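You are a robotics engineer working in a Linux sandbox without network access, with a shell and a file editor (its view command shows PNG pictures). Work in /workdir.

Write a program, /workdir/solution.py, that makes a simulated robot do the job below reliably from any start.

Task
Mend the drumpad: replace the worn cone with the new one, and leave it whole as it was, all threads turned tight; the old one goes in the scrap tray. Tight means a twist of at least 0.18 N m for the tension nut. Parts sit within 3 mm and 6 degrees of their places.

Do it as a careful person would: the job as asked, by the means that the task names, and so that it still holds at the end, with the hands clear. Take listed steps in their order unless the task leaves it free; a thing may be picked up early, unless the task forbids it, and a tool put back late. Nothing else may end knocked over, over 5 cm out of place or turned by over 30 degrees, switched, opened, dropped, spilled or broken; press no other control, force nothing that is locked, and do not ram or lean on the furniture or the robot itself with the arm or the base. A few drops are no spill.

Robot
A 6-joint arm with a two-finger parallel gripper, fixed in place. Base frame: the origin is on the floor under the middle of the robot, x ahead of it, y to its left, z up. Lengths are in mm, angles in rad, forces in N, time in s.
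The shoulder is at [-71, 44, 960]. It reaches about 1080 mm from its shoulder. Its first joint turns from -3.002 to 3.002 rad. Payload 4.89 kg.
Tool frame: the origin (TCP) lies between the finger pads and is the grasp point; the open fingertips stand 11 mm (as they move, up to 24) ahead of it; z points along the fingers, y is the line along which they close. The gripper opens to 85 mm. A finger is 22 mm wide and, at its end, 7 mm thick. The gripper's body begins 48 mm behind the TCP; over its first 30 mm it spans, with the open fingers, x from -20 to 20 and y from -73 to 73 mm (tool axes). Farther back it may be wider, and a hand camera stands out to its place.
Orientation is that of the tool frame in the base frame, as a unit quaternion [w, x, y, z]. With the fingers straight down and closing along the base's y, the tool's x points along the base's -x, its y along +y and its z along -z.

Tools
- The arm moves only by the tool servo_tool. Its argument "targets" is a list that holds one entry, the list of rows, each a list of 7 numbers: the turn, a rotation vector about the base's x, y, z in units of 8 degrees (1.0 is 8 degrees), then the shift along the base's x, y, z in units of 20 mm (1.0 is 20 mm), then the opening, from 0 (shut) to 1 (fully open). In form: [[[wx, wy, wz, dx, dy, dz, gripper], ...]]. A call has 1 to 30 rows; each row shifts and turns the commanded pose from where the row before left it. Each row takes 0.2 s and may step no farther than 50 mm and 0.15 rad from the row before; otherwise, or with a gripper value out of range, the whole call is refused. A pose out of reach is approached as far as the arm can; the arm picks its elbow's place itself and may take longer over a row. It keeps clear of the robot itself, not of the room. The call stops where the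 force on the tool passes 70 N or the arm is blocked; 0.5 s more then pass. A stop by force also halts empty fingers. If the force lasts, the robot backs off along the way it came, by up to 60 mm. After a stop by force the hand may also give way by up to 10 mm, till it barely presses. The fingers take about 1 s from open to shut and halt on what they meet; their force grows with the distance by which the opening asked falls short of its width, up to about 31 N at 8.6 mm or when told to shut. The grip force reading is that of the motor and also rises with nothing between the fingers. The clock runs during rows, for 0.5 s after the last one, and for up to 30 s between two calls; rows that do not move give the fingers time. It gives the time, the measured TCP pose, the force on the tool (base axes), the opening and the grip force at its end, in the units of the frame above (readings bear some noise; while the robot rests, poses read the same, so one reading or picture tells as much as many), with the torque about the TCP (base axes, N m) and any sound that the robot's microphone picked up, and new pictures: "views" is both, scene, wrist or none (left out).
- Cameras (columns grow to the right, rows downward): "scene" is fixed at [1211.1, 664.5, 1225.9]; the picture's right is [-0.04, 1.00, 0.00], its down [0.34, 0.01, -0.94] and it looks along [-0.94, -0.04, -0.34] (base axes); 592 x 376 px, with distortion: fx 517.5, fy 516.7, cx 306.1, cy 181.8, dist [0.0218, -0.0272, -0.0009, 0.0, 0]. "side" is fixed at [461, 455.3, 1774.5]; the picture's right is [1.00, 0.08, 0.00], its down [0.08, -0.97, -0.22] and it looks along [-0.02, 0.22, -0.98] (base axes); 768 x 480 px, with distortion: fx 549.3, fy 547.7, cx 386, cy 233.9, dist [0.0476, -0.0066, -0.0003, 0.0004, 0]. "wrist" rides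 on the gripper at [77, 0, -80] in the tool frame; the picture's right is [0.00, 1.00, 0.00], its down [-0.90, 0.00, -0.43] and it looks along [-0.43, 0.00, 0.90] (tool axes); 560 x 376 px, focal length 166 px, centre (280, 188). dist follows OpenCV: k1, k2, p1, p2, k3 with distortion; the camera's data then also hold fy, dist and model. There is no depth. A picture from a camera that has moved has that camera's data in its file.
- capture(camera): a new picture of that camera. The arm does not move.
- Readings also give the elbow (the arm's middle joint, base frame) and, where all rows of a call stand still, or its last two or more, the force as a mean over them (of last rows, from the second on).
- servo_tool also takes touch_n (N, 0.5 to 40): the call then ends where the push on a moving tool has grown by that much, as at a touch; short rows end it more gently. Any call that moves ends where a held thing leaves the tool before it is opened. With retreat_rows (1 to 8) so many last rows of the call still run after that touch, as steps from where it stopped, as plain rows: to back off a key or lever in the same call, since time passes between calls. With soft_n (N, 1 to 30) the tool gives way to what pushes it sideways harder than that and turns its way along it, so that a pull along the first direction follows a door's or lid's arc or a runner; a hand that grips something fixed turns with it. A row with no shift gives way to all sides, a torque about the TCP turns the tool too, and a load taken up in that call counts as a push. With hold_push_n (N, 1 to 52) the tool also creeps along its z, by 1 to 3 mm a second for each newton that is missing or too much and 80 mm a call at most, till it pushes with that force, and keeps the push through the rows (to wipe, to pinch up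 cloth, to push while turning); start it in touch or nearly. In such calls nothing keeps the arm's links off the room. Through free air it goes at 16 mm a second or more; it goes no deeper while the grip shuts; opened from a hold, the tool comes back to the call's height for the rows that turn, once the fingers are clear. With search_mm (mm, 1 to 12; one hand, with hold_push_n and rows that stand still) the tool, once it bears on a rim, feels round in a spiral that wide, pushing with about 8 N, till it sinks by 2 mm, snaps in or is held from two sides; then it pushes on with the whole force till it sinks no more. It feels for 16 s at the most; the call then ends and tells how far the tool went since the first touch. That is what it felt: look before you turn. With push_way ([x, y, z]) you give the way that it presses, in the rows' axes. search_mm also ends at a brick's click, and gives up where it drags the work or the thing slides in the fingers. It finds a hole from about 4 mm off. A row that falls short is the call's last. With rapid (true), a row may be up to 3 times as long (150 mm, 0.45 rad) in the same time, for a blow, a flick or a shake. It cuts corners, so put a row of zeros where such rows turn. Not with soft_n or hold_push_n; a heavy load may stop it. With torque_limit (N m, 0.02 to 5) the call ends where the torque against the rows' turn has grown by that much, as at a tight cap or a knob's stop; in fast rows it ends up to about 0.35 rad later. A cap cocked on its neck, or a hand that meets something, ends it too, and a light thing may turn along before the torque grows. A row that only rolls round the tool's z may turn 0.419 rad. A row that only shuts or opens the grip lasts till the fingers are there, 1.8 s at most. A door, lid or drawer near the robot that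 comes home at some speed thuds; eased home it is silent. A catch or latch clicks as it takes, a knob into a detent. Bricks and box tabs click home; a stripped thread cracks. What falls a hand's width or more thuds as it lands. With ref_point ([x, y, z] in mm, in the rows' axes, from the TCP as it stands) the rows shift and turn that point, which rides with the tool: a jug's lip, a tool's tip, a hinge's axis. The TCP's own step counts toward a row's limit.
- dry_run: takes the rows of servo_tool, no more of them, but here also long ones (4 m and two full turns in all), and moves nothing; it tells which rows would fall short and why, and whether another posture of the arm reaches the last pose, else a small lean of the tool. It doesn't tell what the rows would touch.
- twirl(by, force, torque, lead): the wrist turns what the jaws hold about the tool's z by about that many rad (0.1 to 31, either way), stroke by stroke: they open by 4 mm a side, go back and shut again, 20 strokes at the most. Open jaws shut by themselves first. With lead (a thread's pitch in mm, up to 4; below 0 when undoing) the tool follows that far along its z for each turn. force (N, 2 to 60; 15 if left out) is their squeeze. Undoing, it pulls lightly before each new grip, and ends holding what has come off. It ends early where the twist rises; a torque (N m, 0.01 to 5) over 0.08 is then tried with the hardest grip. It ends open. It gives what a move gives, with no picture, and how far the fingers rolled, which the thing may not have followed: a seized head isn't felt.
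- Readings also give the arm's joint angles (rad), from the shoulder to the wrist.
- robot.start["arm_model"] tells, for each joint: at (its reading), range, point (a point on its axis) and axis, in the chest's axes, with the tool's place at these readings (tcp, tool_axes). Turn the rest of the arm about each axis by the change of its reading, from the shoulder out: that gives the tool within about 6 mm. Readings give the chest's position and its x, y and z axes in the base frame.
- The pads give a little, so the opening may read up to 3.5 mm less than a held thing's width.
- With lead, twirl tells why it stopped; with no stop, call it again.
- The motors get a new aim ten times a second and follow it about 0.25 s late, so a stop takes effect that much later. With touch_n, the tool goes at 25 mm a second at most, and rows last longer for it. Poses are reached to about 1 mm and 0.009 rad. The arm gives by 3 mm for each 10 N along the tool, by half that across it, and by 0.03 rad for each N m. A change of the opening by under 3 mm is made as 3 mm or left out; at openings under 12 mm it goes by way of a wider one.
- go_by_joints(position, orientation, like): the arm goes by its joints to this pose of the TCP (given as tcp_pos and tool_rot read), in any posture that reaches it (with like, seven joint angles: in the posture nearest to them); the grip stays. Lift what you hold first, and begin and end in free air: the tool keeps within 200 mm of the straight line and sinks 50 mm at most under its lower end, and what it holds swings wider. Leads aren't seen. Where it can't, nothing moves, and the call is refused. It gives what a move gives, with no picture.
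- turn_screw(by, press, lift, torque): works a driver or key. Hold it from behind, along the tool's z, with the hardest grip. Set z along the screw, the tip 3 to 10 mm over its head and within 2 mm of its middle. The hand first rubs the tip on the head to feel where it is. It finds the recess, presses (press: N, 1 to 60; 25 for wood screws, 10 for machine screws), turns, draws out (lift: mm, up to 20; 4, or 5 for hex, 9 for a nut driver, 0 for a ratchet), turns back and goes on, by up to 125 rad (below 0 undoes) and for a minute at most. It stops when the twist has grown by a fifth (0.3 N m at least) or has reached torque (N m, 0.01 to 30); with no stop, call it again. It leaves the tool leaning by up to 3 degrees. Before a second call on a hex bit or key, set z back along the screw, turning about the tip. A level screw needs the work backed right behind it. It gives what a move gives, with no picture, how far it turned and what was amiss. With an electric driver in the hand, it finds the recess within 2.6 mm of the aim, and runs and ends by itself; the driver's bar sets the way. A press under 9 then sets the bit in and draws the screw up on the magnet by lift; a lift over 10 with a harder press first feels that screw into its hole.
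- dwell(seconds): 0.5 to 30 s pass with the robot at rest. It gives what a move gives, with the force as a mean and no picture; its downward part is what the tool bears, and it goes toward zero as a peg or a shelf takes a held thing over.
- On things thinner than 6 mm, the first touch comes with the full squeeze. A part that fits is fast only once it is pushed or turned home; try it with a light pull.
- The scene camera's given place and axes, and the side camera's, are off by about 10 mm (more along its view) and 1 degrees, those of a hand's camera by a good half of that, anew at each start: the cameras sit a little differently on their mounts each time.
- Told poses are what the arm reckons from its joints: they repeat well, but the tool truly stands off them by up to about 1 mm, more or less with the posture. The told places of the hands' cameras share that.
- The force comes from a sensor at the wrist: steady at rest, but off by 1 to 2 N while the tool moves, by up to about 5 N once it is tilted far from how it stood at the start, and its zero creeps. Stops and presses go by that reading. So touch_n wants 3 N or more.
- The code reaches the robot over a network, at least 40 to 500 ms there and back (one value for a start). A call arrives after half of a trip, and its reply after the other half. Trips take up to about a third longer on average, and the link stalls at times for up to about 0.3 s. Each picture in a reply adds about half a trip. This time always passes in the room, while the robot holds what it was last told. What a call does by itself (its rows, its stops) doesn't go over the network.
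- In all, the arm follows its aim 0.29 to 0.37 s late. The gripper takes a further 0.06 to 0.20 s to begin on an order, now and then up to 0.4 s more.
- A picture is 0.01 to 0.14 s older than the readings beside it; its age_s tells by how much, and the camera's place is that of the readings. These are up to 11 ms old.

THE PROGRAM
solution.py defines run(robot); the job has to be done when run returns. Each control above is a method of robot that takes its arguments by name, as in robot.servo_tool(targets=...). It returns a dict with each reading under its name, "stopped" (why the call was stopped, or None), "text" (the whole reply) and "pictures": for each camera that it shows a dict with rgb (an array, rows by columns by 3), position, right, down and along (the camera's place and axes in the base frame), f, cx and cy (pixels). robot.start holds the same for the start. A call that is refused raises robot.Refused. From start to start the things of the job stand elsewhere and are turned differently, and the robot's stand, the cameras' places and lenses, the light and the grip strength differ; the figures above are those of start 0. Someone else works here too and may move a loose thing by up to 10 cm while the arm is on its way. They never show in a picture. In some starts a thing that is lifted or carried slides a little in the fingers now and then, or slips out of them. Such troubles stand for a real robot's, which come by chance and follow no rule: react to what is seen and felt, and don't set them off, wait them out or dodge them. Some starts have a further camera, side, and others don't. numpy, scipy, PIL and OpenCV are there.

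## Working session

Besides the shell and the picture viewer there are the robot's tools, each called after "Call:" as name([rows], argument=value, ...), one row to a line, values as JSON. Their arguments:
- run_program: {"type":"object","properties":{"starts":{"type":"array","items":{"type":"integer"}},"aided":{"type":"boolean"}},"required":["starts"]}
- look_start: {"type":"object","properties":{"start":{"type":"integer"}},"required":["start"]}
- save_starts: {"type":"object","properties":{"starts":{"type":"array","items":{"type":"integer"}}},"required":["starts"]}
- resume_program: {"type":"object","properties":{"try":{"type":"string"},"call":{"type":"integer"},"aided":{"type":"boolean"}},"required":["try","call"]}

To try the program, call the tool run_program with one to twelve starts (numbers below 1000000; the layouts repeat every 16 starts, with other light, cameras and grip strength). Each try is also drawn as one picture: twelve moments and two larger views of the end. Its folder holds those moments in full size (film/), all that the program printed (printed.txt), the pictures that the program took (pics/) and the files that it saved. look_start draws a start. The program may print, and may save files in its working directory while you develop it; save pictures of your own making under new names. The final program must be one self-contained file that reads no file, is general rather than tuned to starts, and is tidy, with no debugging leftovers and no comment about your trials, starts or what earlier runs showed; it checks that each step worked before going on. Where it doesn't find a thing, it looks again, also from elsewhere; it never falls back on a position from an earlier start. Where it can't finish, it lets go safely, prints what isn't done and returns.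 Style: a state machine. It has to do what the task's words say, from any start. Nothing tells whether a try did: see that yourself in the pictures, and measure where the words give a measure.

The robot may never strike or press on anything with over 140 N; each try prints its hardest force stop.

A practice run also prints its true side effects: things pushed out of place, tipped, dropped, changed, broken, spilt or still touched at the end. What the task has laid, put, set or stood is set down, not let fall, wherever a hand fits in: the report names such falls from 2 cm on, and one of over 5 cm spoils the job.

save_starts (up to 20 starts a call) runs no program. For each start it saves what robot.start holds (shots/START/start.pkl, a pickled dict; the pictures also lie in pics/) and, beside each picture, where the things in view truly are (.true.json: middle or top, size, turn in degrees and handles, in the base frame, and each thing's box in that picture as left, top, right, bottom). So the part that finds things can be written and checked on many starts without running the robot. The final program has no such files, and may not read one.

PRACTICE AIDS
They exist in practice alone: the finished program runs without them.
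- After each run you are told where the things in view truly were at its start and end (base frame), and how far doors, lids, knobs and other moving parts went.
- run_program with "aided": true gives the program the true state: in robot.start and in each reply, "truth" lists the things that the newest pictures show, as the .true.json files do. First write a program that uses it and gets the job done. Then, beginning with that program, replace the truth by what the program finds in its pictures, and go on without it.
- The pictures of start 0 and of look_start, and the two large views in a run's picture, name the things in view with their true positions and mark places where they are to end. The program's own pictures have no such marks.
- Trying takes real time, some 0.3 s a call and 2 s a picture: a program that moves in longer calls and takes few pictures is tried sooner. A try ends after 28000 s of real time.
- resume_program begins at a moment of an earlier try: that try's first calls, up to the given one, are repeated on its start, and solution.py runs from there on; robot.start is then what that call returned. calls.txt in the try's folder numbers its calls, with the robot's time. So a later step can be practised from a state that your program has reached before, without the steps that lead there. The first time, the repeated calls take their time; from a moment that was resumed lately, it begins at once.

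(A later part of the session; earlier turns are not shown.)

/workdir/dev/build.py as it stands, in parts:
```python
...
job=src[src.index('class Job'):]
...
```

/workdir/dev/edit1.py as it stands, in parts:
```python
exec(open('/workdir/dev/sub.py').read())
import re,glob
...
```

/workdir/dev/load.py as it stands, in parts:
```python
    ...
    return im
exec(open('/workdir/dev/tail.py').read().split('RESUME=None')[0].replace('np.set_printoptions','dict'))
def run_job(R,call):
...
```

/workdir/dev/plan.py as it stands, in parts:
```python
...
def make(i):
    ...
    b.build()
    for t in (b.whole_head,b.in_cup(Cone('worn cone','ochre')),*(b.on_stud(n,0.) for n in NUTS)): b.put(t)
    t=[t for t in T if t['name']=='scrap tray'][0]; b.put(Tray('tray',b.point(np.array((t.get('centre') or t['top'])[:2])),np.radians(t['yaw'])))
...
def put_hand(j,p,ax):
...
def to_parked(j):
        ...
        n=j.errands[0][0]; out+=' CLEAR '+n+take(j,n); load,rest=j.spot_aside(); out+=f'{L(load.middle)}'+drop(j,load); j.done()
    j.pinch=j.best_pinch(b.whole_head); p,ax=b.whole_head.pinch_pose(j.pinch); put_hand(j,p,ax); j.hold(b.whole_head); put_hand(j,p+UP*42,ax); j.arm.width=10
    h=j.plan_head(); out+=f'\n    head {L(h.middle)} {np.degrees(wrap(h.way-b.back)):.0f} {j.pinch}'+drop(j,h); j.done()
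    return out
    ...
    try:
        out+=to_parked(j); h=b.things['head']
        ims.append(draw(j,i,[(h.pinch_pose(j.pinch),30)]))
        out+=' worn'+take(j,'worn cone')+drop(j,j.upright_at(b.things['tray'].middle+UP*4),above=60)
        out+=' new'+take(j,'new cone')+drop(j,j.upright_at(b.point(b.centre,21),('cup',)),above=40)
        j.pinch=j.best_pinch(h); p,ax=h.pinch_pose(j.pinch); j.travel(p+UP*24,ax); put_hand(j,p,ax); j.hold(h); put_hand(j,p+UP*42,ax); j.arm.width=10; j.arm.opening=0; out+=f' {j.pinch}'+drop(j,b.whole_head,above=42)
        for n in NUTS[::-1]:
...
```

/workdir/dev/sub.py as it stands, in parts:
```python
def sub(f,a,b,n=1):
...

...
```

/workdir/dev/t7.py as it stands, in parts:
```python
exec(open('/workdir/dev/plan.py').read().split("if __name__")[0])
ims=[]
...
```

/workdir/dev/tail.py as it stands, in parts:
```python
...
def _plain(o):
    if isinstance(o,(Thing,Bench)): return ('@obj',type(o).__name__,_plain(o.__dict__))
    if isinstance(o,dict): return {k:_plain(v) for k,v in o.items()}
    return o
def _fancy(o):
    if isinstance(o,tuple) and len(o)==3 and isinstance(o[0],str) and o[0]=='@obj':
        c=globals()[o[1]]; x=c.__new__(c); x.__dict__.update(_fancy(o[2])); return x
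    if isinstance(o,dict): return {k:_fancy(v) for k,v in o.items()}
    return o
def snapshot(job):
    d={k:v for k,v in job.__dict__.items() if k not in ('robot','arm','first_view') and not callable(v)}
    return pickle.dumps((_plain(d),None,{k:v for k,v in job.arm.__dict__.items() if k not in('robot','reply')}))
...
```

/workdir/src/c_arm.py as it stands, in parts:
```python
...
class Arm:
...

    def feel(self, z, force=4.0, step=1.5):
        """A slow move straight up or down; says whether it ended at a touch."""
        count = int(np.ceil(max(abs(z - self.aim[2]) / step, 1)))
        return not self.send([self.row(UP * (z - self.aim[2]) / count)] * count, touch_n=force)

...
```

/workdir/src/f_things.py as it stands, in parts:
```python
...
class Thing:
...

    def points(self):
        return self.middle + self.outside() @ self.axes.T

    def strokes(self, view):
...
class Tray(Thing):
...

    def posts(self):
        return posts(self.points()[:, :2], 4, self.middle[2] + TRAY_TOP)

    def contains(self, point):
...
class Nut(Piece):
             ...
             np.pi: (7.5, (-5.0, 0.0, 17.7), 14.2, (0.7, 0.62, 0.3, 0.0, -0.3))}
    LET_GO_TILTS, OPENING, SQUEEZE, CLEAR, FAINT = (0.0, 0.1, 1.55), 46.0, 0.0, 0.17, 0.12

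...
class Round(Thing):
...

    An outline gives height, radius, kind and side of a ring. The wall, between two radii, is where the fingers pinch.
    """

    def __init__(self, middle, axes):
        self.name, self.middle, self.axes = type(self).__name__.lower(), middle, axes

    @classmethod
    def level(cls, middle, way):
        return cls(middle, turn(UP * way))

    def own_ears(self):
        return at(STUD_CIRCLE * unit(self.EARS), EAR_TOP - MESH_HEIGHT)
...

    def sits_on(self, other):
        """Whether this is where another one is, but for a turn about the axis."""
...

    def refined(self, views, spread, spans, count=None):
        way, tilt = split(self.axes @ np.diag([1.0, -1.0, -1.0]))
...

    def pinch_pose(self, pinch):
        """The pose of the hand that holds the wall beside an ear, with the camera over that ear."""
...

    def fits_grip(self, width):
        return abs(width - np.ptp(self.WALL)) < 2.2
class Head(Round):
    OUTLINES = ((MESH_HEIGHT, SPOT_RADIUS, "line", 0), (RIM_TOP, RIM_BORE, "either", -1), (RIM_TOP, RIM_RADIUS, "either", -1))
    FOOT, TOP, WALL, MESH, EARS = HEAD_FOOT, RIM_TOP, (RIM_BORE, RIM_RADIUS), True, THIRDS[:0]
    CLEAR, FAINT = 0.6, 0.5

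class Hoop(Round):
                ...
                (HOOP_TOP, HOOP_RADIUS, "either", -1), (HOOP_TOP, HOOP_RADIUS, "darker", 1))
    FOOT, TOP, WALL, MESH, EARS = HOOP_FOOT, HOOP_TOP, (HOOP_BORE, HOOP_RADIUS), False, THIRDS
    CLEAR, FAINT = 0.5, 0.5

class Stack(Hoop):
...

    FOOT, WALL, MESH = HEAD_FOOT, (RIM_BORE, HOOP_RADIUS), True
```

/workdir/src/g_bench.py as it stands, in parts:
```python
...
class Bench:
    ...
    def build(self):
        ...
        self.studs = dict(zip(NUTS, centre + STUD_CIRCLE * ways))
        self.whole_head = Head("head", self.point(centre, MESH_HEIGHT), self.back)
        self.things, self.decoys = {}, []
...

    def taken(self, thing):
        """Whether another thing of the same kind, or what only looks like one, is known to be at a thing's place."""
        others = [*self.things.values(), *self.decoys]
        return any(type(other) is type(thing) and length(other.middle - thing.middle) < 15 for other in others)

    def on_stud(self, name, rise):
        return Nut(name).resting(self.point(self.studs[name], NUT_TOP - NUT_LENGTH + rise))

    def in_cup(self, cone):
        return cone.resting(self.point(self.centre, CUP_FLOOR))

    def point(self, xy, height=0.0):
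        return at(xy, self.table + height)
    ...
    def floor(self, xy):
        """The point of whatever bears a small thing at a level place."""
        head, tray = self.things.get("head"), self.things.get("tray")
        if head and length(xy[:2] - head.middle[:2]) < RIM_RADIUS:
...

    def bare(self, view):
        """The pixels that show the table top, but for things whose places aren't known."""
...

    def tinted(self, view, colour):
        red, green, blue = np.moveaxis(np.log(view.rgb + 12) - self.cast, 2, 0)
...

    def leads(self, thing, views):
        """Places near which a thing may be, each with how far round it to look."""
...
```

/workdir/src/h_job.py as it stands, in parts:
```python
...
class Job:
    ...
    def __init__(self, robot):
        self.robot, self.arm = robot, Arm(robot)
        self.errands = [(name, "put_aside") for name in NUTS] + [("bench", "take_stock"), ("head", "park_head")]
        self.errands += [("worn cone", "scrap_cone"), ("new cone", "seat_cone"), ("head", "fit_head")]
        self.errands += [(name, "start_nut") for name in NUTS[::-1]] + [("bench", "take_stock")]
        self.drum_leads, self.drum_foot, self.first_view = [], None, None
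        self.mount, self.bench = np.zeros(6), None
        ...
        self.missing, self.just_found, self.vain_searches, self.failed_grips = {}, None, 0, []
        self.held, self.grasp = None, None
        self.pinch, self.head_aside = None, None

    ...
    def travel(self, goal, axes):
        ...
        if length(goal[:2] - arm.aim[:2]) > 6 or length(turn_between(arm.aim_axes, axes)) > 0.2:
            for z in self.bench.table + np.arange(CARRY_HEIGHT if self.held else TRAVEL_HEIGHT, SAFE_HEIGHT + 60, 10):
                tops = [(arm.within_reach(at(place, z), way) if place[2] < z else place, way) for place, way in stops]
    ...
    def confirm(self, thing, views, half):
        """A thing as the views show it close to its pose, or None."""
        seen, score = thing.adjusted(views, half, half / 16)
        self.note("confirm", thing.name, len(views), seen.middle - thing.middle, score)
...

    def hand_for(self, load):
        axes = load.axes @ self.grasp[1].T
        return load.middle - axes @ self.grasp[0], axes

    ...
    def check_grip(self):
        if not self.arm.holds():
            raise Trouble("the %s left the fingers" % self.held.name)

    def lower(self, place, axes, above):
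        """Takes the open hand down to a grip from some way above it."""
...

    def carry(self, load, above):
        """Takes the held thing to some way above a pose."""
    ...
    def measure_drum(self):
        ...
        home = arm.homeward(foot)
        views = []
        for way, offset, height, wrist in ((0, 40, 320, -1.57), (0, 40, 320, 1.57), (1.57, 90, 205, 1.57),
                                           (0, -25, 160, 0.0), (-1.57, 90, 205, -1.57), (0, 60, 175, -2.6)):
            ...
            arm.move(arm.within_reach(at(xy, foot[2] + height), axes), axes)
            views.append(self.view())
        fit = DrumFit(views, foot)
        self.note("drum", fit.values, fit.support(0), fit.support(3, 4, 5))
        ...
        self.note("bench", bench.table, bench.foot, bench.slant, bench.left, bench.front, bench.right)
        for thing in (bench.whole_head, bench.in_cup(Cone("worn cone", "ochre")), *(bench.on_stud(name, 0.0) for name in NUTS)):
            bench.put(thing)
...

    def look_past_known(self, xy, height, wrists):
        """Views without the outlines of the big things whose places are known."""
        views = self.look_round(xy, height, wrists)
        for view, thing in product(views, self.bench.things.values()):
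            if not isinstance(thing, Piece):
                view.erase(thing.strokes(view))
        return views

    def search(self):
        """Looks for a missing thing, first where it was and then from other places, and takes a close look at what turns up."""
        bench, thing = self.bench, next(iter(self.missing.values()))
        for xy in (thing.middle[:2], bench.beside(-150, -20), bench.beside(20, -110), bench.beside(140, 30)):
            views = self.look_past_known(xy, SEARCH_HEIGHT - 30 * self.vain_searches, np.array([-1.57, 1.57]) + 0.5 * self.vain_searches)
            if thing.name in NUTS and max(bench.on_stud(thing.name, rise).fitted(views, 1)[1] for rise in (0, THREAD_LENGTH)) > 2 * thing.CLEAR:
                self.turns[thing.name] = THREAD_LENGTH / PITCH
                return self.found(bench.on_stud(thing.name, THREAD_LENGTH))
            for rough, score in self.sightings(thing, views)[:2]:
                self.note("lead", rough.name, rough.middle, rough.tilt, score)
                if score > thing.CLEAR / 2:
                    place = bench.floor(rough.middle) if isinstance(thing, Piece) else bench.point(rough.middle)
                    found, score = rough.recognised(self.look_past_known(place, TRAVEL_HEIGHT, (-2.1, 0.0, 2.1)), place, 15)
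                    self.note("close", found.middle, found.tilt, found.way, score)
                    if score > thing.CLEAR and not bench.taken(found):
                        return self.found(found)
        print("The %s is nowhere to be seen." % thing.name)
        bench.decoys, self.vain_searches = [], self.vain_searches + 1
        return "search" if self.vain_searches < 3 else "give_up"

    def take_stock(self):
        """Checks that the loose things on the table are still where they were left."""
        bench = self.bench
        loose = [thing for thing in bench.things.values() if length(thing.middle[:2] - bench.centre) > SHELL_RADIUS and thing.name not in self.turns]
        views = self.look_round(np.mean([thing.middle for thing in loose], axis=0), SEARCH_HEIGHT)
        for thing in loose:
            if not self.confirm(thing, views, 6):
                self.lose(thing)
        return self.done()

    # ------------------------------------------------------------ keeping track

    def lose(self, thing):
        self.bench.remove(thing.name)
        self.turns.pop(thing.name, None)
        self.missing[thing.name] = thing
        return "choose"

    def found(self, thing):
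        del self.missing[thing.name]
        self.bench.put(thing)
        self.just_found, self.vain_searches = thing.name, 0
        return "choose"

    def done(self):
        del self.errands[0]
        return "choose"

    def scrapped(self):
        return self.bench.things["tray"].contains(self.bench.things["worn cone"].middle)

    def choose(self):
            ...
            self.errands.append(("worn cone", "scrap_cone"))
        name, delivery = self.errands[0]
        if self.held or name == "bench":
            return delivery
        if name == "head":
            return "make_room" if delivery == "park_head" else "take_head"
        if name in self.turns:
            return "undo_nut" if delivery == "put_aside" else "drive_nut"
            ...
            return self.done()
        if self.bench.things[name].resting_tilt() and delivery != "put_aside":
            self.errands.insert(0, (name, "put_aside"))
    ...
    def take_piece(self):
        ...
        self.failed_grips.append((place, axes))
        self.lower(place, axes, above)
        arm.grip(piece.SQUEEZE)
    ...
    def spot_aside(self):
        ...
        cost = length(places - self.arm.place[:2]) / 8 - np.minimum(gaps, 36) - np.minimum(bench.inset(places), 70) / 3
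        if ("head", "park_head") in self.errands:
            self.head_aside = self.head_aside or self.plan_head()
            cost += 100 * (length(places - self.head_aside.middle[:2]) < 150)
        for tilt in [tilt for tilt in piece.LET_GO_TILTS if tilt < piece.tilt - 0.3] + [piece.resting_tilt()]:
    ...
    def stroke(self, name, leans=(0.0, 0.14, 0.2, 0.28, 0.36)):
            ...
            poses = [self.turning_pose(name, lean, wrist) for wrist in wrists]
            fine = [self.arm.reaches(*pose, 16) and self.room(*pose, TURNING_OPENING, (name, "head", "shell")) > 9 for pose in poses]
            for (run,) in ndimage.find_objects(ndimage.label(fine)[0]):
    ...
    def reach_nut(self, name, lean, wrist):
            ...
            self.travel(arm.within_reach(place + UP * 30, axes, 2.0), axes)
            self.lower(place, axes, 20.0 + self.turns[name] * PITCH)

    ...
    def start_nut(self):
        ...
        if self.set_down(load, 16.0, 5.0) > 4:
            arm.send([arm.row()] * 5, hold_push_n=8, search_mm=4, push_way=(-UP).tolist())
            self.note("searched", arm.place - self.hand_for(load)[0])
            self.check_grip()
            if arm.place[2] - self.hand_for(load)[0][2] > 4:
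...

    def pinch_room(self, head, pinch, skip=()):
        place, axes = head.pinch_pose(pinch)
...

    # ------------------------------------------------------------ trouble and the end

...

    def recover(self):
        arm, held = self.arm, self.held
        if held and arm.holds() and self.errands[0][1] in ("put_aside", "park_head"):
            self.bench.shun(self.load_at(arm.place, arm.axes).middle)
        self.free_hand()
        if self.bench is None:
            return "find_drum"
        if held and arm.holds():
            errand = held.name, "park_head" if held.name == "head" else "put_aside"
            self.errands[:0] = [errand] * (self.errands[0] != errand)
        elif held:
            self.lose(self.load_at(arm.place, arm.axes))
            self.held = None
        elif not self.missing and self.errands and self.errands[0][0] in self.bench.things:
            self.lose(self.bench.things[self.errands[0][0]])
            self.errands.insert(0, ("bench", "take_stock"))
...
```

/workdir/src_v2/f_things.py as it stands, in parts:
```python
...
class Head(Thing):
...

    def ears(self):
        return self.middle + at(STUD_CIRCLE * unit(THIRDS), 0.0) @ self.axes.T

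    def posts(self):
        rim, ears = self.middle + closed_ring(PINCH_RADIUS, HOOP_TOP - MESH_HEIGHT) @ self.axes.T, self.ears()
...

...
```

View /workdir/v/a.png

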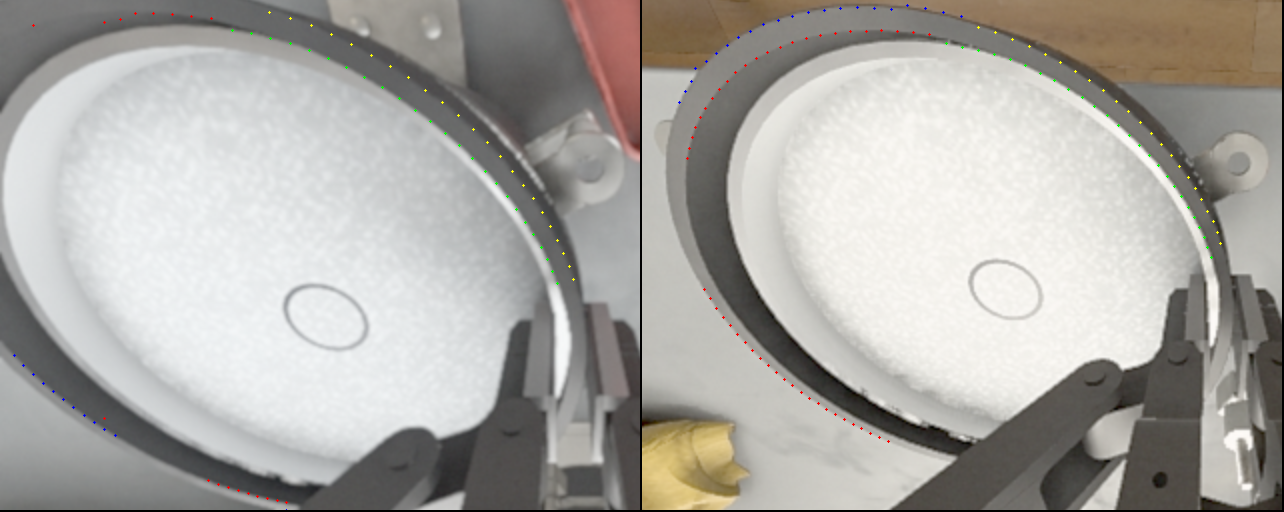

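```bash
cd /workdir && cat > dev/edit2.py <<'E'
exec(open('/workdir/dev/sub.py').read())
# things
sub('f','''    def points(self):
        return self.middle + self.outside() @ self.axes.T
''','''    def parts(self):
        return [self]

    def points(self):
        return self.middle + self.outside() @ self.axes.T
''')
sub('f','46.0, 0.0, 0.17, 0.12','46.0, 0.0, 0.2, 0.12')
cut('f','    @classmethod\n    def level','    def own_ears','')
cut('f','    def sits_on','    def refined','''    def sits_at(self, other):
        """Whether this is where another part is; the turn counts if both have ears."""
        turned = len(self.EARS) and len(other.EARS) and abs(wrap(self.way - other.way, TAU / 3)) > 0.05
        return length(self.middle - other.middle) < 3.2 and length(self.axes[:, 2] - other.axes[:, 2]) < 0.03 and not turned

''')
cut('f','    def pinch_pose','    def fits_grip','''    def pinches(self):
        """The grasps on the wall beside an ear, with the camera over that ear."""
        for ear, side in product(THIRDS, (-1, 1)):
            axes = attitude(ear + side * np.pi / 3)
            yield -at(np.mean(self.WALL) * unit(ear - side * np.pi / 6), PINCH_HEIGHT - MESH_HEIGHT) @ axes, axes.T

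''')
sub('f','''    FOOT, WALL, MESH = HEAD_FOOT, (RIM_BORE, HOOP_RADIUS), True
''','''    FOOT, WALL, MESH = HEAD_FOOT, (RIM_BORE, HOOP_RADIUS), True

    def parts(self):
        return [Head(self.middle, self.axes), Hoop(self.middle, self.axes)]
''')
sub('f','''    FOOT, TOP, WALL, MESH, EARS = HEAD_FOOT, RIM_TOP, (RIM_BORE, RIM_RADIUS), True, THIRDS[:0]
    CLEAR, FAINT = 0.6, 0.5''','''    FOOT, TOP, WALL, MESH, EARS = HEAD_FOOT, RIM_TOP, (RIM_BORE, RIM_RADIUS), True, THIRDS[:0]''')
sub('f','''False, THIRDS
    CLEAR, FAINT = 0.5, 0.5''','''False, THIRDS''')
sub('f','''is where the fingers pinch.
    """
''','''is where the fingers pinch.
    """

    CLEAR, FAINT = 0.6, 0.5
''')
# bench
sub('g','self.whole_head = Head("head", self.point(centre, MESH_HEIGHT), self.back)','self.seat = Stack(self.point(centre, MESH_HEIGHT), turn(UP * self.back))')
cut('g','    def taken','    def on_stud','''    def taken(self, thing):
        """Whether a piece's place is that of a known piece, or of something that only looks like one."""
        others = [*self.things.values(), *self.decoys]
        return isinstance(thing, Piece) and any(isinstance(other, Piece) and length(other.middle - thing.middle) < 20 for other in others)

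    def hides(self, thing, view):
        return self.gaps(np.linspace(thing.middle, view.place, 60), (thing.name, "cup", "shunned")).min() < 0

''')
sub('g','''    def point(self, xy, height=0.0):''','''    def laid(self, part, xy, way):
        return part.posed(self.point(xy, MESH_HEIGHT - part.FOOT), turn(UP * way))

    def lies_flat(self, part):
        return part.sits_at(self.laid(part, part.middle, part.way))

    def settled(self, part):
        """A round part's pose, made exact if it is on its seat or flat on the table."""
        if part.sits_at(self.seat):
            return part.posed(self.seat.middle, self.seat.axes)
        return self.laid(part, part.middle, part.way) if self.lies_flat(part) else part

    def point(self, xy, height=0.0):''')
sub('g','head, tray = self.things.get("head"), self.things.get("tray")','head, tray = self.things.get("stack", self.things.get("head")), self.things.get("tray")')
cut('g','    def bare(','    def tinted','''    def uncovered(self, view):
        """The pixels that show none of the things whose places are known."""
        mask = ~view.cover(circle(self.point(self.centre), SHELL_RADIUS, all_round(24)))
        for x, y, radius, top in np.vstack(list(self.posts.values())):
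            mask &= ~view.cover(np.vstack([circle(at((x, y), z), radius + 4, all_round(8)) for z in (self.table, top + 2)]))
        return mask & ~view.cover(self.things["tray"].points()) if "tray" in self.things else mask

    def bare(self, view):
        """The pixels that show the table top, but for things whose places aren't known."""
        points = view.on_level(np.moveaxis(np.indices(view.light.shape)[::-1], 0, -1), self.table)
        return (self.inset(points) > 7) & (self.before_leaflet(points) > 6) & self.uncovered(view)

    def changes(self, before, view):
        """How much new detail each pixel shows, against an earlier view from the same pose."""
        old, new = (cv2.GaussianBlur(np.log(each.rgb + 25), (0, 0), 0.8) for each in (before, view))
        excess = np.maximum(new - cv2.dilate(old, np.ones((3, 3))), cv2.erode(old, np.ones((3, 3))) - new).max(2)
        return np.clip(excess - 0.03, 0.0, 0.12) * length(view.edges) * self.uncovered(view)

''')
cut('g','    def leads(',None,'''    def peaks(self, views, marks, blur):
        """The places on the table at which the marked pixels of some views meet, the clearest first."""
        places = grid(self.centre, 400, 2.0)
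        signs = sum(view.sample(mark.astype(np.float32) * view.clear, self.point(places, 18.0)) for view, mark in zip(views, marks))
        signs = ndimage.gaussian_filter(signs * (self.inset(places) > 0) * (self.before_leaflet(places) > 0), blur)
        peaks = (signs == ndimage.maximum_filter(signs, 15)) & (signs > 0.15 * signs.max())
        return places[peaks][np.argsort(-signs[peaks])]

    def leads(self, thing, views):
        """Places near which a thing may be, each with how far round it to look."""
        if isinstance(thing, Round):
            return [(self.point(thing.middle), 200)]
        marks = [self.tinted(view, thing.colour) if thing.colour else length(view.edges) * self.bare(view) for view in views]
        if isinstance(thing, Tray):
            return [(self.point(xy), 20) for xy in self.peaks(views, marks, 14)[:6]]
        found = [(self.floor(xy), 20) for xy in (thing.middle, *self.peaks(views, marks, 4)[:6])]
        holders = [(self.floor(self.things[name].middle), half) for name, half in (("stack", 66), ("tray", 36)) if name in self.things]
        return found if thing.colour else found + holders
''')
# job
sub('h','''[("bench", "take_stock"), ("head", "park_head")]''','''[("bench", "take_stock"), ("stack", "park_part")]''')
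sub('h','''("head", "fit_head")]''','''("stack", "fit_part")]''')
sub('h','self.drum_leads, self.drum_foot, self.first_view = [], None, None','self.drum_leads, self.drum_foot, self.first_view, self.first_looks = [], None, None, []')
sub('h','''        self.held, self.grasp = None, None
        self.pinch, self.head_aside = None, None''','''        self.held, self.grasp, self.stack_aside = None, None, None''')
sub('h','CARRY_HEIGHT if self.held else TRAVEL_HEIGHT','CARRY_HEIGHT if self.held and not self.missing else TRAVEL_HEIGHT')
sub('h','''        """A thing as the views show it close to its pose, or None."""
''','''        """A thing as the views show it close to its pose, or None. What is hidden counts as being there."""
        views = [view for view in views if not self.bench.hides(thing, view)]
        if not views:
            return thing
''')
sub('h','''    def hand_for(self, load):
        axes = load.axes @ self.grasp[1].T
        return load.middle - axes @ self.grasp[0], axes''','''    def hand_for(self, load, grasp=None):
        """The pose of the hand that has a thing at a pose. A grasp is the thing's pose in the tool frame."""
        offset, own_axes = grasp or self.grasp
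        axes = load.axes @ own_axes.T
        return load.middle - axes @ offset, axes''')
sub('h','''        if not self.arm.holds():
            raise Trouble("the %s left the fingers" % self.held.name)''','''        if not self.arm.holds() or self.head_slipped():
            raise Trouble("the %s left the fingers" % ("head" if self.head_slipped() else self.held.name))

    def head_slipped(self):
        return isinstance(self.held, Stack) and self.arm.holds() and self.arm.width < HOOP_RADIUS - RIM_BORE - 2.5''')
sub('h','''        views = []
        for way, offset''','''        self.first_looks = []
        for way, offset''')
sub('h','''            views.append(self.view())
        fit = DrumFit''','''            self.first_looks.append((arm.place, arm.axes, self.view()))
        views = [look[2] for look in self.first_looks]
        fit = DrumFit''')
sub('h','(bench.whole_head, bench.in_cup','(bench.seat, bench.in_cup')
cut('h','    def look_past_known','    def take_stock','''    def look_past_known(self, xy, height, wrists):
        """Views without the outlines of the things whose places are known."""
        views = self.look_round(xy, height, wrists)
        for view, thing in product(views, self.bench.things.values()):
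            if not (isinstance(thing, Piece) and self.bench.hides(thing, view)):
                view.erase(thing.strokes(view))
        return views

    def changed_places(self):
        """Looks once more from where the drum was measured, for places that show something new."""
        views, marks = [], []
        self.arm.opening = 85.0
        for place, axes, before in self.first_looks:
            self.travel(place, axes)
            self.arm.settle(place, axes)
            views.append(self.view())
            marks.append(self.bench.changes(before, views[-1]))
        return self.bench.peaks(views, marks, 4)[:3]

    def hints(self, thing):
        """Places that are worth a close look, as they turn up in views from where a thing was and from elsewhere."""
        bench = self.bench
        for index, xy in enumerate((thing.middle[:2], bench.beside(-150, -20), bench.beside(20, -110), bench.beside(140, 30))):
            views = self.look_past_known(xy, SEARCH_HEIGHT - 30 * self.vain_searches, np.array([-1.57, 1.57]) + 0.5 * self.vain_searches)
            self.note("leads", thing.name, *[np.append(rough.middle, score) for rough, score in self.sightings(thing, views)[:2]])
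            yield from [rough.middle for rough, score in self.sightings(thing, views)[:2] if score > thing.CLEAR / 2]
            if index == 0 and isinstance(thing, Nut) and not self.held:
                yield from self.changed_places()

    def search(self):
        bench, thing = self.bench, next(iter(self.missing.values()))
        if isinstance(thing, Nut) and length(thing.middle[:2] - bench.studs[thing.name]) < 8:
            views = self.look_past_known(thing.middle, SEARCH_HEIGHT, (-1.57, 1.57))
            if max(bench.on_stud(thing.name, rise).fitted(views, 1)[1] for rise in (0, THREAD_LENGTH)) > 1.7 * thing.CLEAR:
                self.turns[thing.name] = THREAD_LENGTH / PITCH
                return self.found(bench.on_stud(thing.name, THREAD_LENGTH))
        for xy in self.hints(thing):
            place = bench.floor(xy) if isinstance(thing, Piece) else bench.point(xy)
            views = self.look_past_known(place, TRAVEL_HEIGHT + 30 * isinstance(thing, Round), (-2.1, 0.0, 2.1))
            found, score = thing.recognised(views, place, 15)
            self.note("close", found.middle, found.tilt, found.way, score)
            if score > thing.CLEAR and not bench.taken(found):
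                return self.found(found)
        print("The %s is nowhere to be seen." % thing.name)
        bench.decoys, self.vain_searches = [], self.vain_searches + 1
        return "search" if self.vain_searches < 3 else "give_up"

''')
sub('h','''        self.missing[thing.name] = thing
''','''        self.missing.update((part.name, part) for part in thing.parts())
''')
cut('h','    def found(','    def done','''    def found(self, thing):
        bench = self.bench
        del self.missing[thing.name]
        bench.put(bench.settled(thing) if isinstance(thing, Round) else thing)
        self.just_found, self.vain_searches = thing.name, 0
        if "head" in bench.things and "hoop" in bench.things and bench.things["hoop"].sits_at(bench.things["head"]):
            bench.remove("head")
            hoop = bench.remove("hoop")
            bench.put(bench.settled(Stack(hoop.middle, hoop.axes)))
        return "choose"

''')
sub('h','''        name, delivery = self.errands[0]
        if self.held or name == "bench":
            return delivery
        if name == "head":
            return "make_room" if delivery == "park_head" else "take_head"
''','''        self.errands = [errand for errand in self.errands if errand[0] not in ("head", "hoop")]
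        if self.errands[0][0] == "stack" and not self.known("stack"):
            self.errands.insert(0, self.toward_stack())
        name, delivery = self.errands[0]
        if self.held or name == "bench":
            return delivery
        thing = self.known(name)
        if name == "stack" and (self.bench.lies_flat(thing) if delivery == "park_part" else thing.sits_at(self.bench.seat)):
            return self.done()
        if isinstance(thing, Round):
            return "make_room" if delivery == "park_part" else "take_part"
''')
sub('h','''        if self.bench.things[name].resting_tilt() and delivery''','''        if thing.resting_tilt() and delivery''')
sub('h','''    def lose(self, thing):''','''    def known(self, name):
        return self.held if self.held and self.held.name == name else self.bench.things.get(name)

    def lose(self, thing):''')
sub('h','''        if ("head", "park_head") in self.errands:
            self.head_aside = self.head_aside or self.plan_head()
            cost += 100 * (length(places - self.head_aside.middle[:2]) < 150)''','''        if ("stack", "park_part") in self.errands and self.known("stack"):
            self.stack_aside = self.stack_aside or self.place_aside(self.known("stack"))
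        if ("stack", "park_part") in self.errands and self.stack_aside:
            cost += 100 * (length(places - self.stack_aside.middle[:2]) < 150)''')
sub('h','(name, "head", "shell")','(name, "stack", "shell")')
sub('h','''push_way=(-UP).tolist())
''','''push_way=(-UP).tolist())
            arm.aim = arm.place.copy()
''')
cut('h','    def pinch_room','    # ------------------------------------------------------------ trouble','''    def pinch_room(self, part, grasp, skip=()):
        place, axes = self.hand_for(part, grasp)
        if abs(self.arm.wrist_for(place, axes)) > 2.7 or not self.arm.reaches(place, axes, self.bench.table + TRAVEL_HEIGHT - place[2]):
            return -np.inf
        return self.room(place, axes, PINCH_OPENING, (part.name, *self.turns, *skip))

    def pinch_for(self, part):
        """The grasp on a part: the present one, or one for which the hand has room both where the part is and on the drum."""
        def merit(grasp):
            spare = self.arm.reach_left(*self.hand_for(seat, grasp))
            return min(self.pinch_room(part, grasp), self.pinch_room(seat, grasp, ("head", "hoop")), 8) + spare / 100

        if part is self.held:
            return self.grasp
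        seat = part.posed(self.bench.seat.middle, self.bench.seat.axes)
        grasp = max(part.pinches(), key=merit)
        if merit(grasp) < -2:
            raise Trouble("the hand has no room at the %s" % part.name)
        return grasp

    def turned_free(self, part, grasp, middle, skip):
        """A level pose of a part at a place, turned so that the hand and the ears have room, or None."""
        for change in sorted(all_round(24) - np.pi, key=abs):
            pose = part.posed(middle, turn(UP * (self.bench.back + change)))
            if self.pinch_room(pose, grasp, skip) > 12 and self.bench.gaps(pose.ears(), skip).min(initial=99) > 22:
                return pose
        return None

    def place_aside(self, part):
        """The pose in which a part is laid aside: at a free place, or else at one that small pieces can be cleared from."""
        bench, grasp = self.bench, self.pinch_for(part)
        for skip in [(part.name,)] + [(part.name, "new cone", *NUTS)] * (part is not self.held):
            places, gaps = bench.spots(HOOP_RADIUS, 50, skip)
            cost = length(places - bench.centre) / 15 - np.minimum(gaps, 25) - np.minimum(bench.inset(places), 105) / 4
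            for xy in places[np.argsort(cost)]:
                if pose := self.turned_free(part, grasp, bench.laid(part, xy, 0.0).middle, skip):
                    return pose
        raise Trouble("the table has no room for the %s" % part.name)

    def seat_for(self, part):
        """The pose in which a part is fitted: on the drum, but the hoop alone on the head. None if that can't be done."""
        bench, head, grasp = self.bench, self.known("head"), self.pinch_for(part)
        if part.name == "hoop" and not head.sits_at(bench.seat):
            return self.turned_free(part, grasp, head.middle, ("head", "hoop")) if bench.lies_flat(head) else None
        seat = part.posed(bench.seat.middle, bench.seat.axes)
        return seat if self.pinch_room(seat, grasp, ("head",)) > -2 else None

    def toward_stack(self):
        """The next errand toward having the hoop on the head again."""
        hoop = self.known("hoop")
        if self.known("head") is not self.held and self.seat_for(hoop):
            return "hoop", "fit_part"
        return ("head", "fit_part") if hoop is not self.held and self.bench.lies_flat(hoop) else ("hoop", "park_part")

    def make_room(self):
        self.stack_aside = self.place_aside(self.known(self.errands[0][0]))
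        in_way = [name for name, thing in self.bench.things.items() if isinstance(thing, Piece) and self.stack_aside.covers(thing)]
        self.note("part aside", (self.stack_aside.middle[:2] - self.bench.centre) @ self.bench.frame, str(in_way))
        self.errands[:0] = [(name, "put_aside") for name in in_way]
        return "choose" if in_way else "take_part"

    def see_held_part(self):
        """Measures how a part hangs in the hand."""
        arm, views = self.arm, [self.view()]
        load, pads = self.load_at(arm.place, arm.axes), arm.place + arm.axes[:, 2] * 18
        sags = [turn(arm.axes @ (x, y, 0.0)) for x in np.arange(-10, 11) * 0.025 for y in np.arange(-6, 7) * 0.04]
        rough = max((load.posed(pads + sag @ (load.middle - pads), sag @ load.axes) for sag in sags), key=lambda part: part.match(views)[0])
        seen = rough.fitted(views, [3, 3, 3, 0.04, 0.04, 0.05], 0.4)[0]
        self.note("held part", seen.middle - load.middle, turn_between(load.axes, rough.axes), turn_between(load.axes, seen.axes), seen.match(views))
        if seen.match(views)[0] < 2 * seen.FAINT:
            raise Trouble("the %s is not clearly seen in the hand" % seen.name)
        self.hold(seen)

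    def take_part(self):
        arm, part = self.arm, self.known(self.errands[0][0])
        grasp = self.pinch_for(part)
        place, axes = self.hand_for(part, grasp)
        arm.opening = PINCH_OPENING
        self.travel(place - axes[:, 2] * 24, axes)
        views = [self.view()]
        seen, support = part.adjusted(views, 8, 1.0)[0].fitted(views, [4, 4, 0.3, 0.003, 0.003, 0.1], 0.15)
        self.note("part seen", seen.middle - part.middle, seen.way - part.way, support, seen.match(views))
        if support < part.CLEAR:
            return self.lose(part)
        place, axes = self.hand_for(seen, grasp)
        self.lower(place, axes, -axes[:, 2] * 18)
        arm.grip(0.0)
        if not seen.fits_grip(arm.width):
            raise Trouble("the grip on the %s reads %.1f mm" % (seen.name, arm.width))
        self.hold(seen)
        if arm.feel(place[2] + 36 + 100 * seen.tilt, 14.0, 3.0):
            raise Trouble("the %s sticks" % seen.name)
        self.check_grip()
        self.see_held_part()
        arm.move(*self.hand_for(seen.posed(seen.middle + UP * (42 + 100 * seen.tilt), turn(UP * seen.way))), step=6.0)
        self.check_grip()
        self.see_held_part()
        return self.errands[0][1]

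    def let_go(self, part):
        """Opens the pinch and measures where the part has come to rest."""
        self.release(part, PINCH_OPENING, 30.0)
        views = [self.look_from(part.middle, TRAVEL_HEIGHT, self.arm.wrist)]
        seen, support = part.adjusted(views, 12, 1.0)[0].fitted(views, [4, 4, 4, 0.05, 0.05, 0.1], 0.15)
        self.note("let go", seen.middle - part.middle, turn_between(part.axes, seen.axes), support)
        if support < seen.CLEAR:
            return self.lose(part)
        self.bench.put(self.bench.settled(seen))
        return "choose"

    def park_part(self):
        load = self.place_aside(self.held)
        self.carry(load, 30.0)
        if self.set_down(load, 22.0, 14.0) > 14:
            raise Trouble("something is in the %s's way" % load.name)
        return self.let_go(load)

    def fit_part(self):
        """Tries a part on its seat: shifted if it stops high, turned about the nearest stud if only a far ear stops it."""
        seat = self.seat_for(self.held)
        if not seat:
            raise Trouble("the hand has no room to fit the %s" % self.held.name)
        finger_on_rim = RIM_TOP - PINCH_HEIGHT + fingertips(0) if seat.name == "hoop" else 0.0
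        stud = self.bench.point(min(self.bench.studs.values(), key=lambda xy: length(xy - self.hand_for(seat)[0][:2])))
        shifts, swivels = cycle(at(0.9 * unit(all_round(6)[[0, 3, 1, 4, 2, 5]]), 0.0)), cycle((0.011, -0.011, 0.022, -0.022, 0.0))
        shift, swivel = np.zeros(3), np.eye(3)
        for _ in range(10):
            self.carry(seat, 42.0)
            self.see_held_part()
            high_by = self.set_down(seat.posed(stud + swivel @ (seat.middle - stud) + shift, swivel @ seat.axes), 27.0, 6.0)
            if high_by < finger_on_rim + 3:
                state = self.let_go(seat)
                return self.lose(self.known("head")) if seat.name == "hoop" else state
            if high_by < 15 and seat.name == "stack":
                swivel = turn(UP * next(swivels))
            else:
                shift = next(shifts)
        raise Trouble("the %s does not go on" % seat.name)

''')
cut('h','    def lower(','    def carry','''    def lower(self, place, axes, back):
        """Takes the open hand down to a grip from some way back."""
        self.arm.settle(place + back, axes)
        if self.arm.feel(place[2], 6.0, 4.5, back):
            raise Trouble("the fingers met something on their way down")
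        self.arm.trust_reading()
        self.arm.settle(place, axes, 0.6)

''')
sub('h','self.lower(place, axes, above)','self.lower(place, axes, UP * above)')
sub('h','self.lower(place, axes, 20.0 + self.turns[name] * PITCH)','self.lower(place, axes, UP * (20.0 + self.turns[name] * PITCH))')
sub('c','''    def feel(self, z, force=4.0, step=1.5):
        """A slow move straight up or down; says whether it ended at a touch."""''','''    def feel(self, z, force=4.0, step=1.5, along=UP):
        """A slow move up or down along a line; says whether it ended at a touch."""''')
sub('c','[self.row(UP * (z - self.aim[2]) / count)]','[self.row(along / along[2] * (z - self.aim[2]) / count)]')
sub('f','''    def posts(self):
        rim, ears = (self.middle + own @ self.axes.T for own in (closed_ring(np.mean(self.WALL), self.TOP - MESH_HEIGHT), self.own_ears()))
''','''    def ears(self):
        return self.middle + self.own_ears() @ self.axes.T

    def posts(self):
        rim, ears = self.middle + closed_ring(np.mean(self.WALL), self.TOP - MESH_HEIGHT) @ self.axes.T, self.ears()
''')
cut('h','    def recover','        elif held:','''    def recover(self):
        arm, held = self.arm, self.held
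        if held and arm.holds() and not self.head_slipped() and self.errands[0][1] in ("put_aside", "park_part"):
            self.bench.shun(self.load_at(arm.place, arm.axes).middle)
        self.free_hand()
        if self.bench is None:
            return "find_drum"
        if self.head_slipped():
            head, self.held = self.load_at(arm.place, arm.axes).parts()
            self.lose(head)
            self.see_held_part()
        elif held and arm.holds():
            errand = held.name, "park_part" if isinstance(held, Round) else "put_aside"
            self.errands[:0] = [errand] * (self.errands[0] != errand)
''')
s=open('/workdir/dev/tail.py').read()
s=s.replace("""    if isinstance(o,dict): return {k:_plain(v) for k,v in o.items()}
""","""    if isinstance(o,dict): return {k:_plain(v) for k,v in o.items()}
    if isinstance(o,list): return [_plain(v) for v in o]
""").replace("""    if isinstance(o,dict): return {k:_fancy(v) for k,v in o.items()}
""","""    if isinstance(o,dict): return {k:_fancy(v) for k,v in o.items()}
    if isinstance(o,list): return [_fancy(v) for v in o]
""").replace("'first_view')","'first_view','first_looks')")
open('/workdir/dev/tail.py','w').write(s)
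E
python dev/edit2.py && python - <<'E'
import re
s=open('/workdir/dev/plan.py').read()
s=s.replace('b.whole_head,b.in_cup','b.seat,b.in_cup')
s=s.replace("""j.pinch=j.best_pinch(b.whole_head); p,ax=b.whole_head.pinch_pose(j.pinch); put_hand(j,p,ax); j.hold(b.whole_head)""","""p,ax=j.hand_for(b.seat,j.pinch_for(b.seat)); put_hand(j,p,ax); j.hold(b.seat)""")
s=s.replace("h=j.plan_head()","h=j.place_aside(j.held)").replace(" {j.pinch}","").replace("b.things['head']","b.things['stack']").replace("h.pinch_pose(j.pinch),30","j.hand_for(h),30")
s=s.replace("j.pinch=j.best_pinch(h); p,ax=h.pinch_pose(j.pinch)","p,ax=j.hand_for(h,j.pinch_for(h))").replace("drop(j,b.whole_head,above=42)","drop(j,j.seat_for(j.held),above=42)")
open('/workdir/dev/plan.py','w').write(s)
E
python dev/plan.py | grep -v '^[0-9]*:' | cut -c1-110
```

```text
    head [198. -99.] 0^130 worn[14 -0.00]^130 new[14 -0.00]^110^130 [14 -0.00]^140 [14 -0.00]^140 [14 -0.00]^1
    head [ 160. -140.] 0^130 worn[14 -0.00]^110 new[9 -0.35]^110^130 [10 0.28]^140 [14 -0.00]^140 [14 -0.00]^1
    head [191.  21.] 60^130 worn[14 -0.00]^110 new[14 -0.00]^110^130 [14 -0.00]^140 [14 -0.00]^140 [14 -0.00]^
    head [ 184. -127.] 0^130 worn[14 -0.00]^130 new[14 -0.00]^110^130 [14 -0.00]^140 [14 -0.00]^140 [14 -0.00]
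    head [212. -42.] 30^130 worn[14 -0.00]^110 new[14 -0.00]^110^130 [14 -0.00]^140 [14 -0.00]^140 [14 -0.00]^
    head [191.  21.] 60^130 worn[14 -0.00]^130 new[14 -0.00]^110^130 [14 -0.00]^140 [14 -0.00]^140 [14 -0.00]^
    head [191.  21.] 60^130 worn[14 -0.00]^130 new[14 -0.00]^110^130 [14 -0.00]^140 [14 -0.00]^140 [14 -0.00]^
    head [ 184. -127.] 0^130 worn[14 -0.00]^130 new[14 -0.00]^110^130 [14 -0.00]^140 [14 -0.00]^140 [14 -0.00]
    head [191.  21.] -45^130 worn[14 -0.00]^130 new[14 -0.00]^110^130 [14 -0.00]^140 [14 -0.00]^140 [14 -0.00]
    head [198. -99.] 0^130 worn[14 -0.00]^130 new[14 -0.00]^110^130 [14 -0.00]^140 [14 -0.00]^140 [14 -0.00]^1
    head [ 177. -134.] 15^130 worn[14 -0.00]^130 new[14 -0.00]^110^130 [14 0.28]^140 [14 -0.00]^140 [13 0.20]^
    head [191.  21.] 60^130 worn[14 -0.00]^110 new[14 -0.00]^110^130 [14 -0.00]^140 [14 -0.00]^140 [14 -0.00]^
    head [ 184. -127.] 0^130 worn[14 -0.00]^130 new[14 -0.00]^110^130 [14 -0.00]^140 [14 -0.00]^140 [14 -0.00]
    head [198.   0.] 45^130 worn[14 -0.00]^110 new[12 -0.00]^110^130 [14 -0.00]^140 [14 -0.00]^140 [12 -0.00]^
    head [ 200. -140.] 0^130 worn[14 -0.00]^130 new[3 0.22]^120^130 [14 -0.00]^140 [14 -0.00]^140 [14 -0.00]^1
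    head [200.   0.] 45^130 worn[14 -0.00]^130 new[13 -0.00]^110^130 [14 -0.00]^140 [14 -0.00]^140 [14 -0.00]^
```

```bash
cd /workdir && cat > dev/x_cycle.py <<'E'

CYCLES=7
ORACLE=not hasattr(Round,'recognised')
def HOOK(job):
    rng=np.random.default_rng(int(abs(job.arm.place.sum())*100)+7); arm=job.arm
    job.errands=[(n,"put_aside") for n in NUTS]+[("stack","park_part"),("stack","fit_part")]*CYCLES+[("stack","t_drop"),("stack","fit_part")]
    def truth(name):
        for n,k,o in job.robot.log[::-1]:
            t=[t for t in o.get('truth',[]) if name in t['name'] and 'centre' in t] if n=='capture' else []
            if t: return t[0]
    def recognised(self,views,place,half):
        t=truth(self.name); y=np.radians(t['yaw'])+np.pi/2; c=np.array(t['centre'],float)+UP*(job.bench.table-740); c0=[]
        for d in all_round(24 if t['tilt']>0 else 1):
            ax=turn(at(unit(d),0.)*np.radians(t['tilt']))@turn(UP*y)
            c0.append(self.posed(c-ax@((11.2,0,6.4) if self.name=='hoop' else (0,0,0.9)),ax).adjusted(views,4,1.0))
        return max(c0,key=lambda f:f[1])[0].fitted(views,[3,3,3,.05,.05,.1],TAU/6)
    if ORACLE: Round.recognised=recognised
    f0=job.found
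    def found(t):
        if isinstance(t,Round): u=truth(t.name); job.note('   TRUTH',t.name,np.array(u['centre']),u['tilt'],u['yaw'],(t.middle[:2]-job.bench.centre)@job.bench.frame)
        return f0(t)
    job.found=found
    def t_drop():
        load=job.place_aside(job.held); s=job.bench.seat; f=rng.uniform(0.02,0.95)
        goal=load.posed(s.middle+(load.middle-s.middle)*(f,f,0)+UP*42,turn(UP*(s.way+wrap(load.way-s.way)*f)))
        job.travel(*job.hand_for(goal)); job.note('DROP',f); arm.grip(30.); del job.errands[0]
        return "recover"
    job.t_drop=t_drop
    c0=job.choose
    def choose():
        if not job.errands and not job.missing: return "withdraw"
        if job.errands[0][1]=="t_drop" and not job.held and not job.missing and job.known("stack"): return "take_part"
        return c0()
    job.choose=choose
E
python dev/build.py +dev/x_cycle.py && python -c "
import ast;ast.parse(open('/workdir/solution.py').read())" && grep -n "^STATES" solution.py
```

```text
1836:STATES=['choose', 'drive_nut', 'find_drum', 'fit_part', 'give_up', 'make_room', 'measure_drum', 'park_part', 'put_aside', 'recover', 'scrap_cone', 'search', 'seat_cone', 'start_nut', 'take_part', 'take_piece', 'take_stock', 'tighten_nut', 'undo_nut', 'withdraw']
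```

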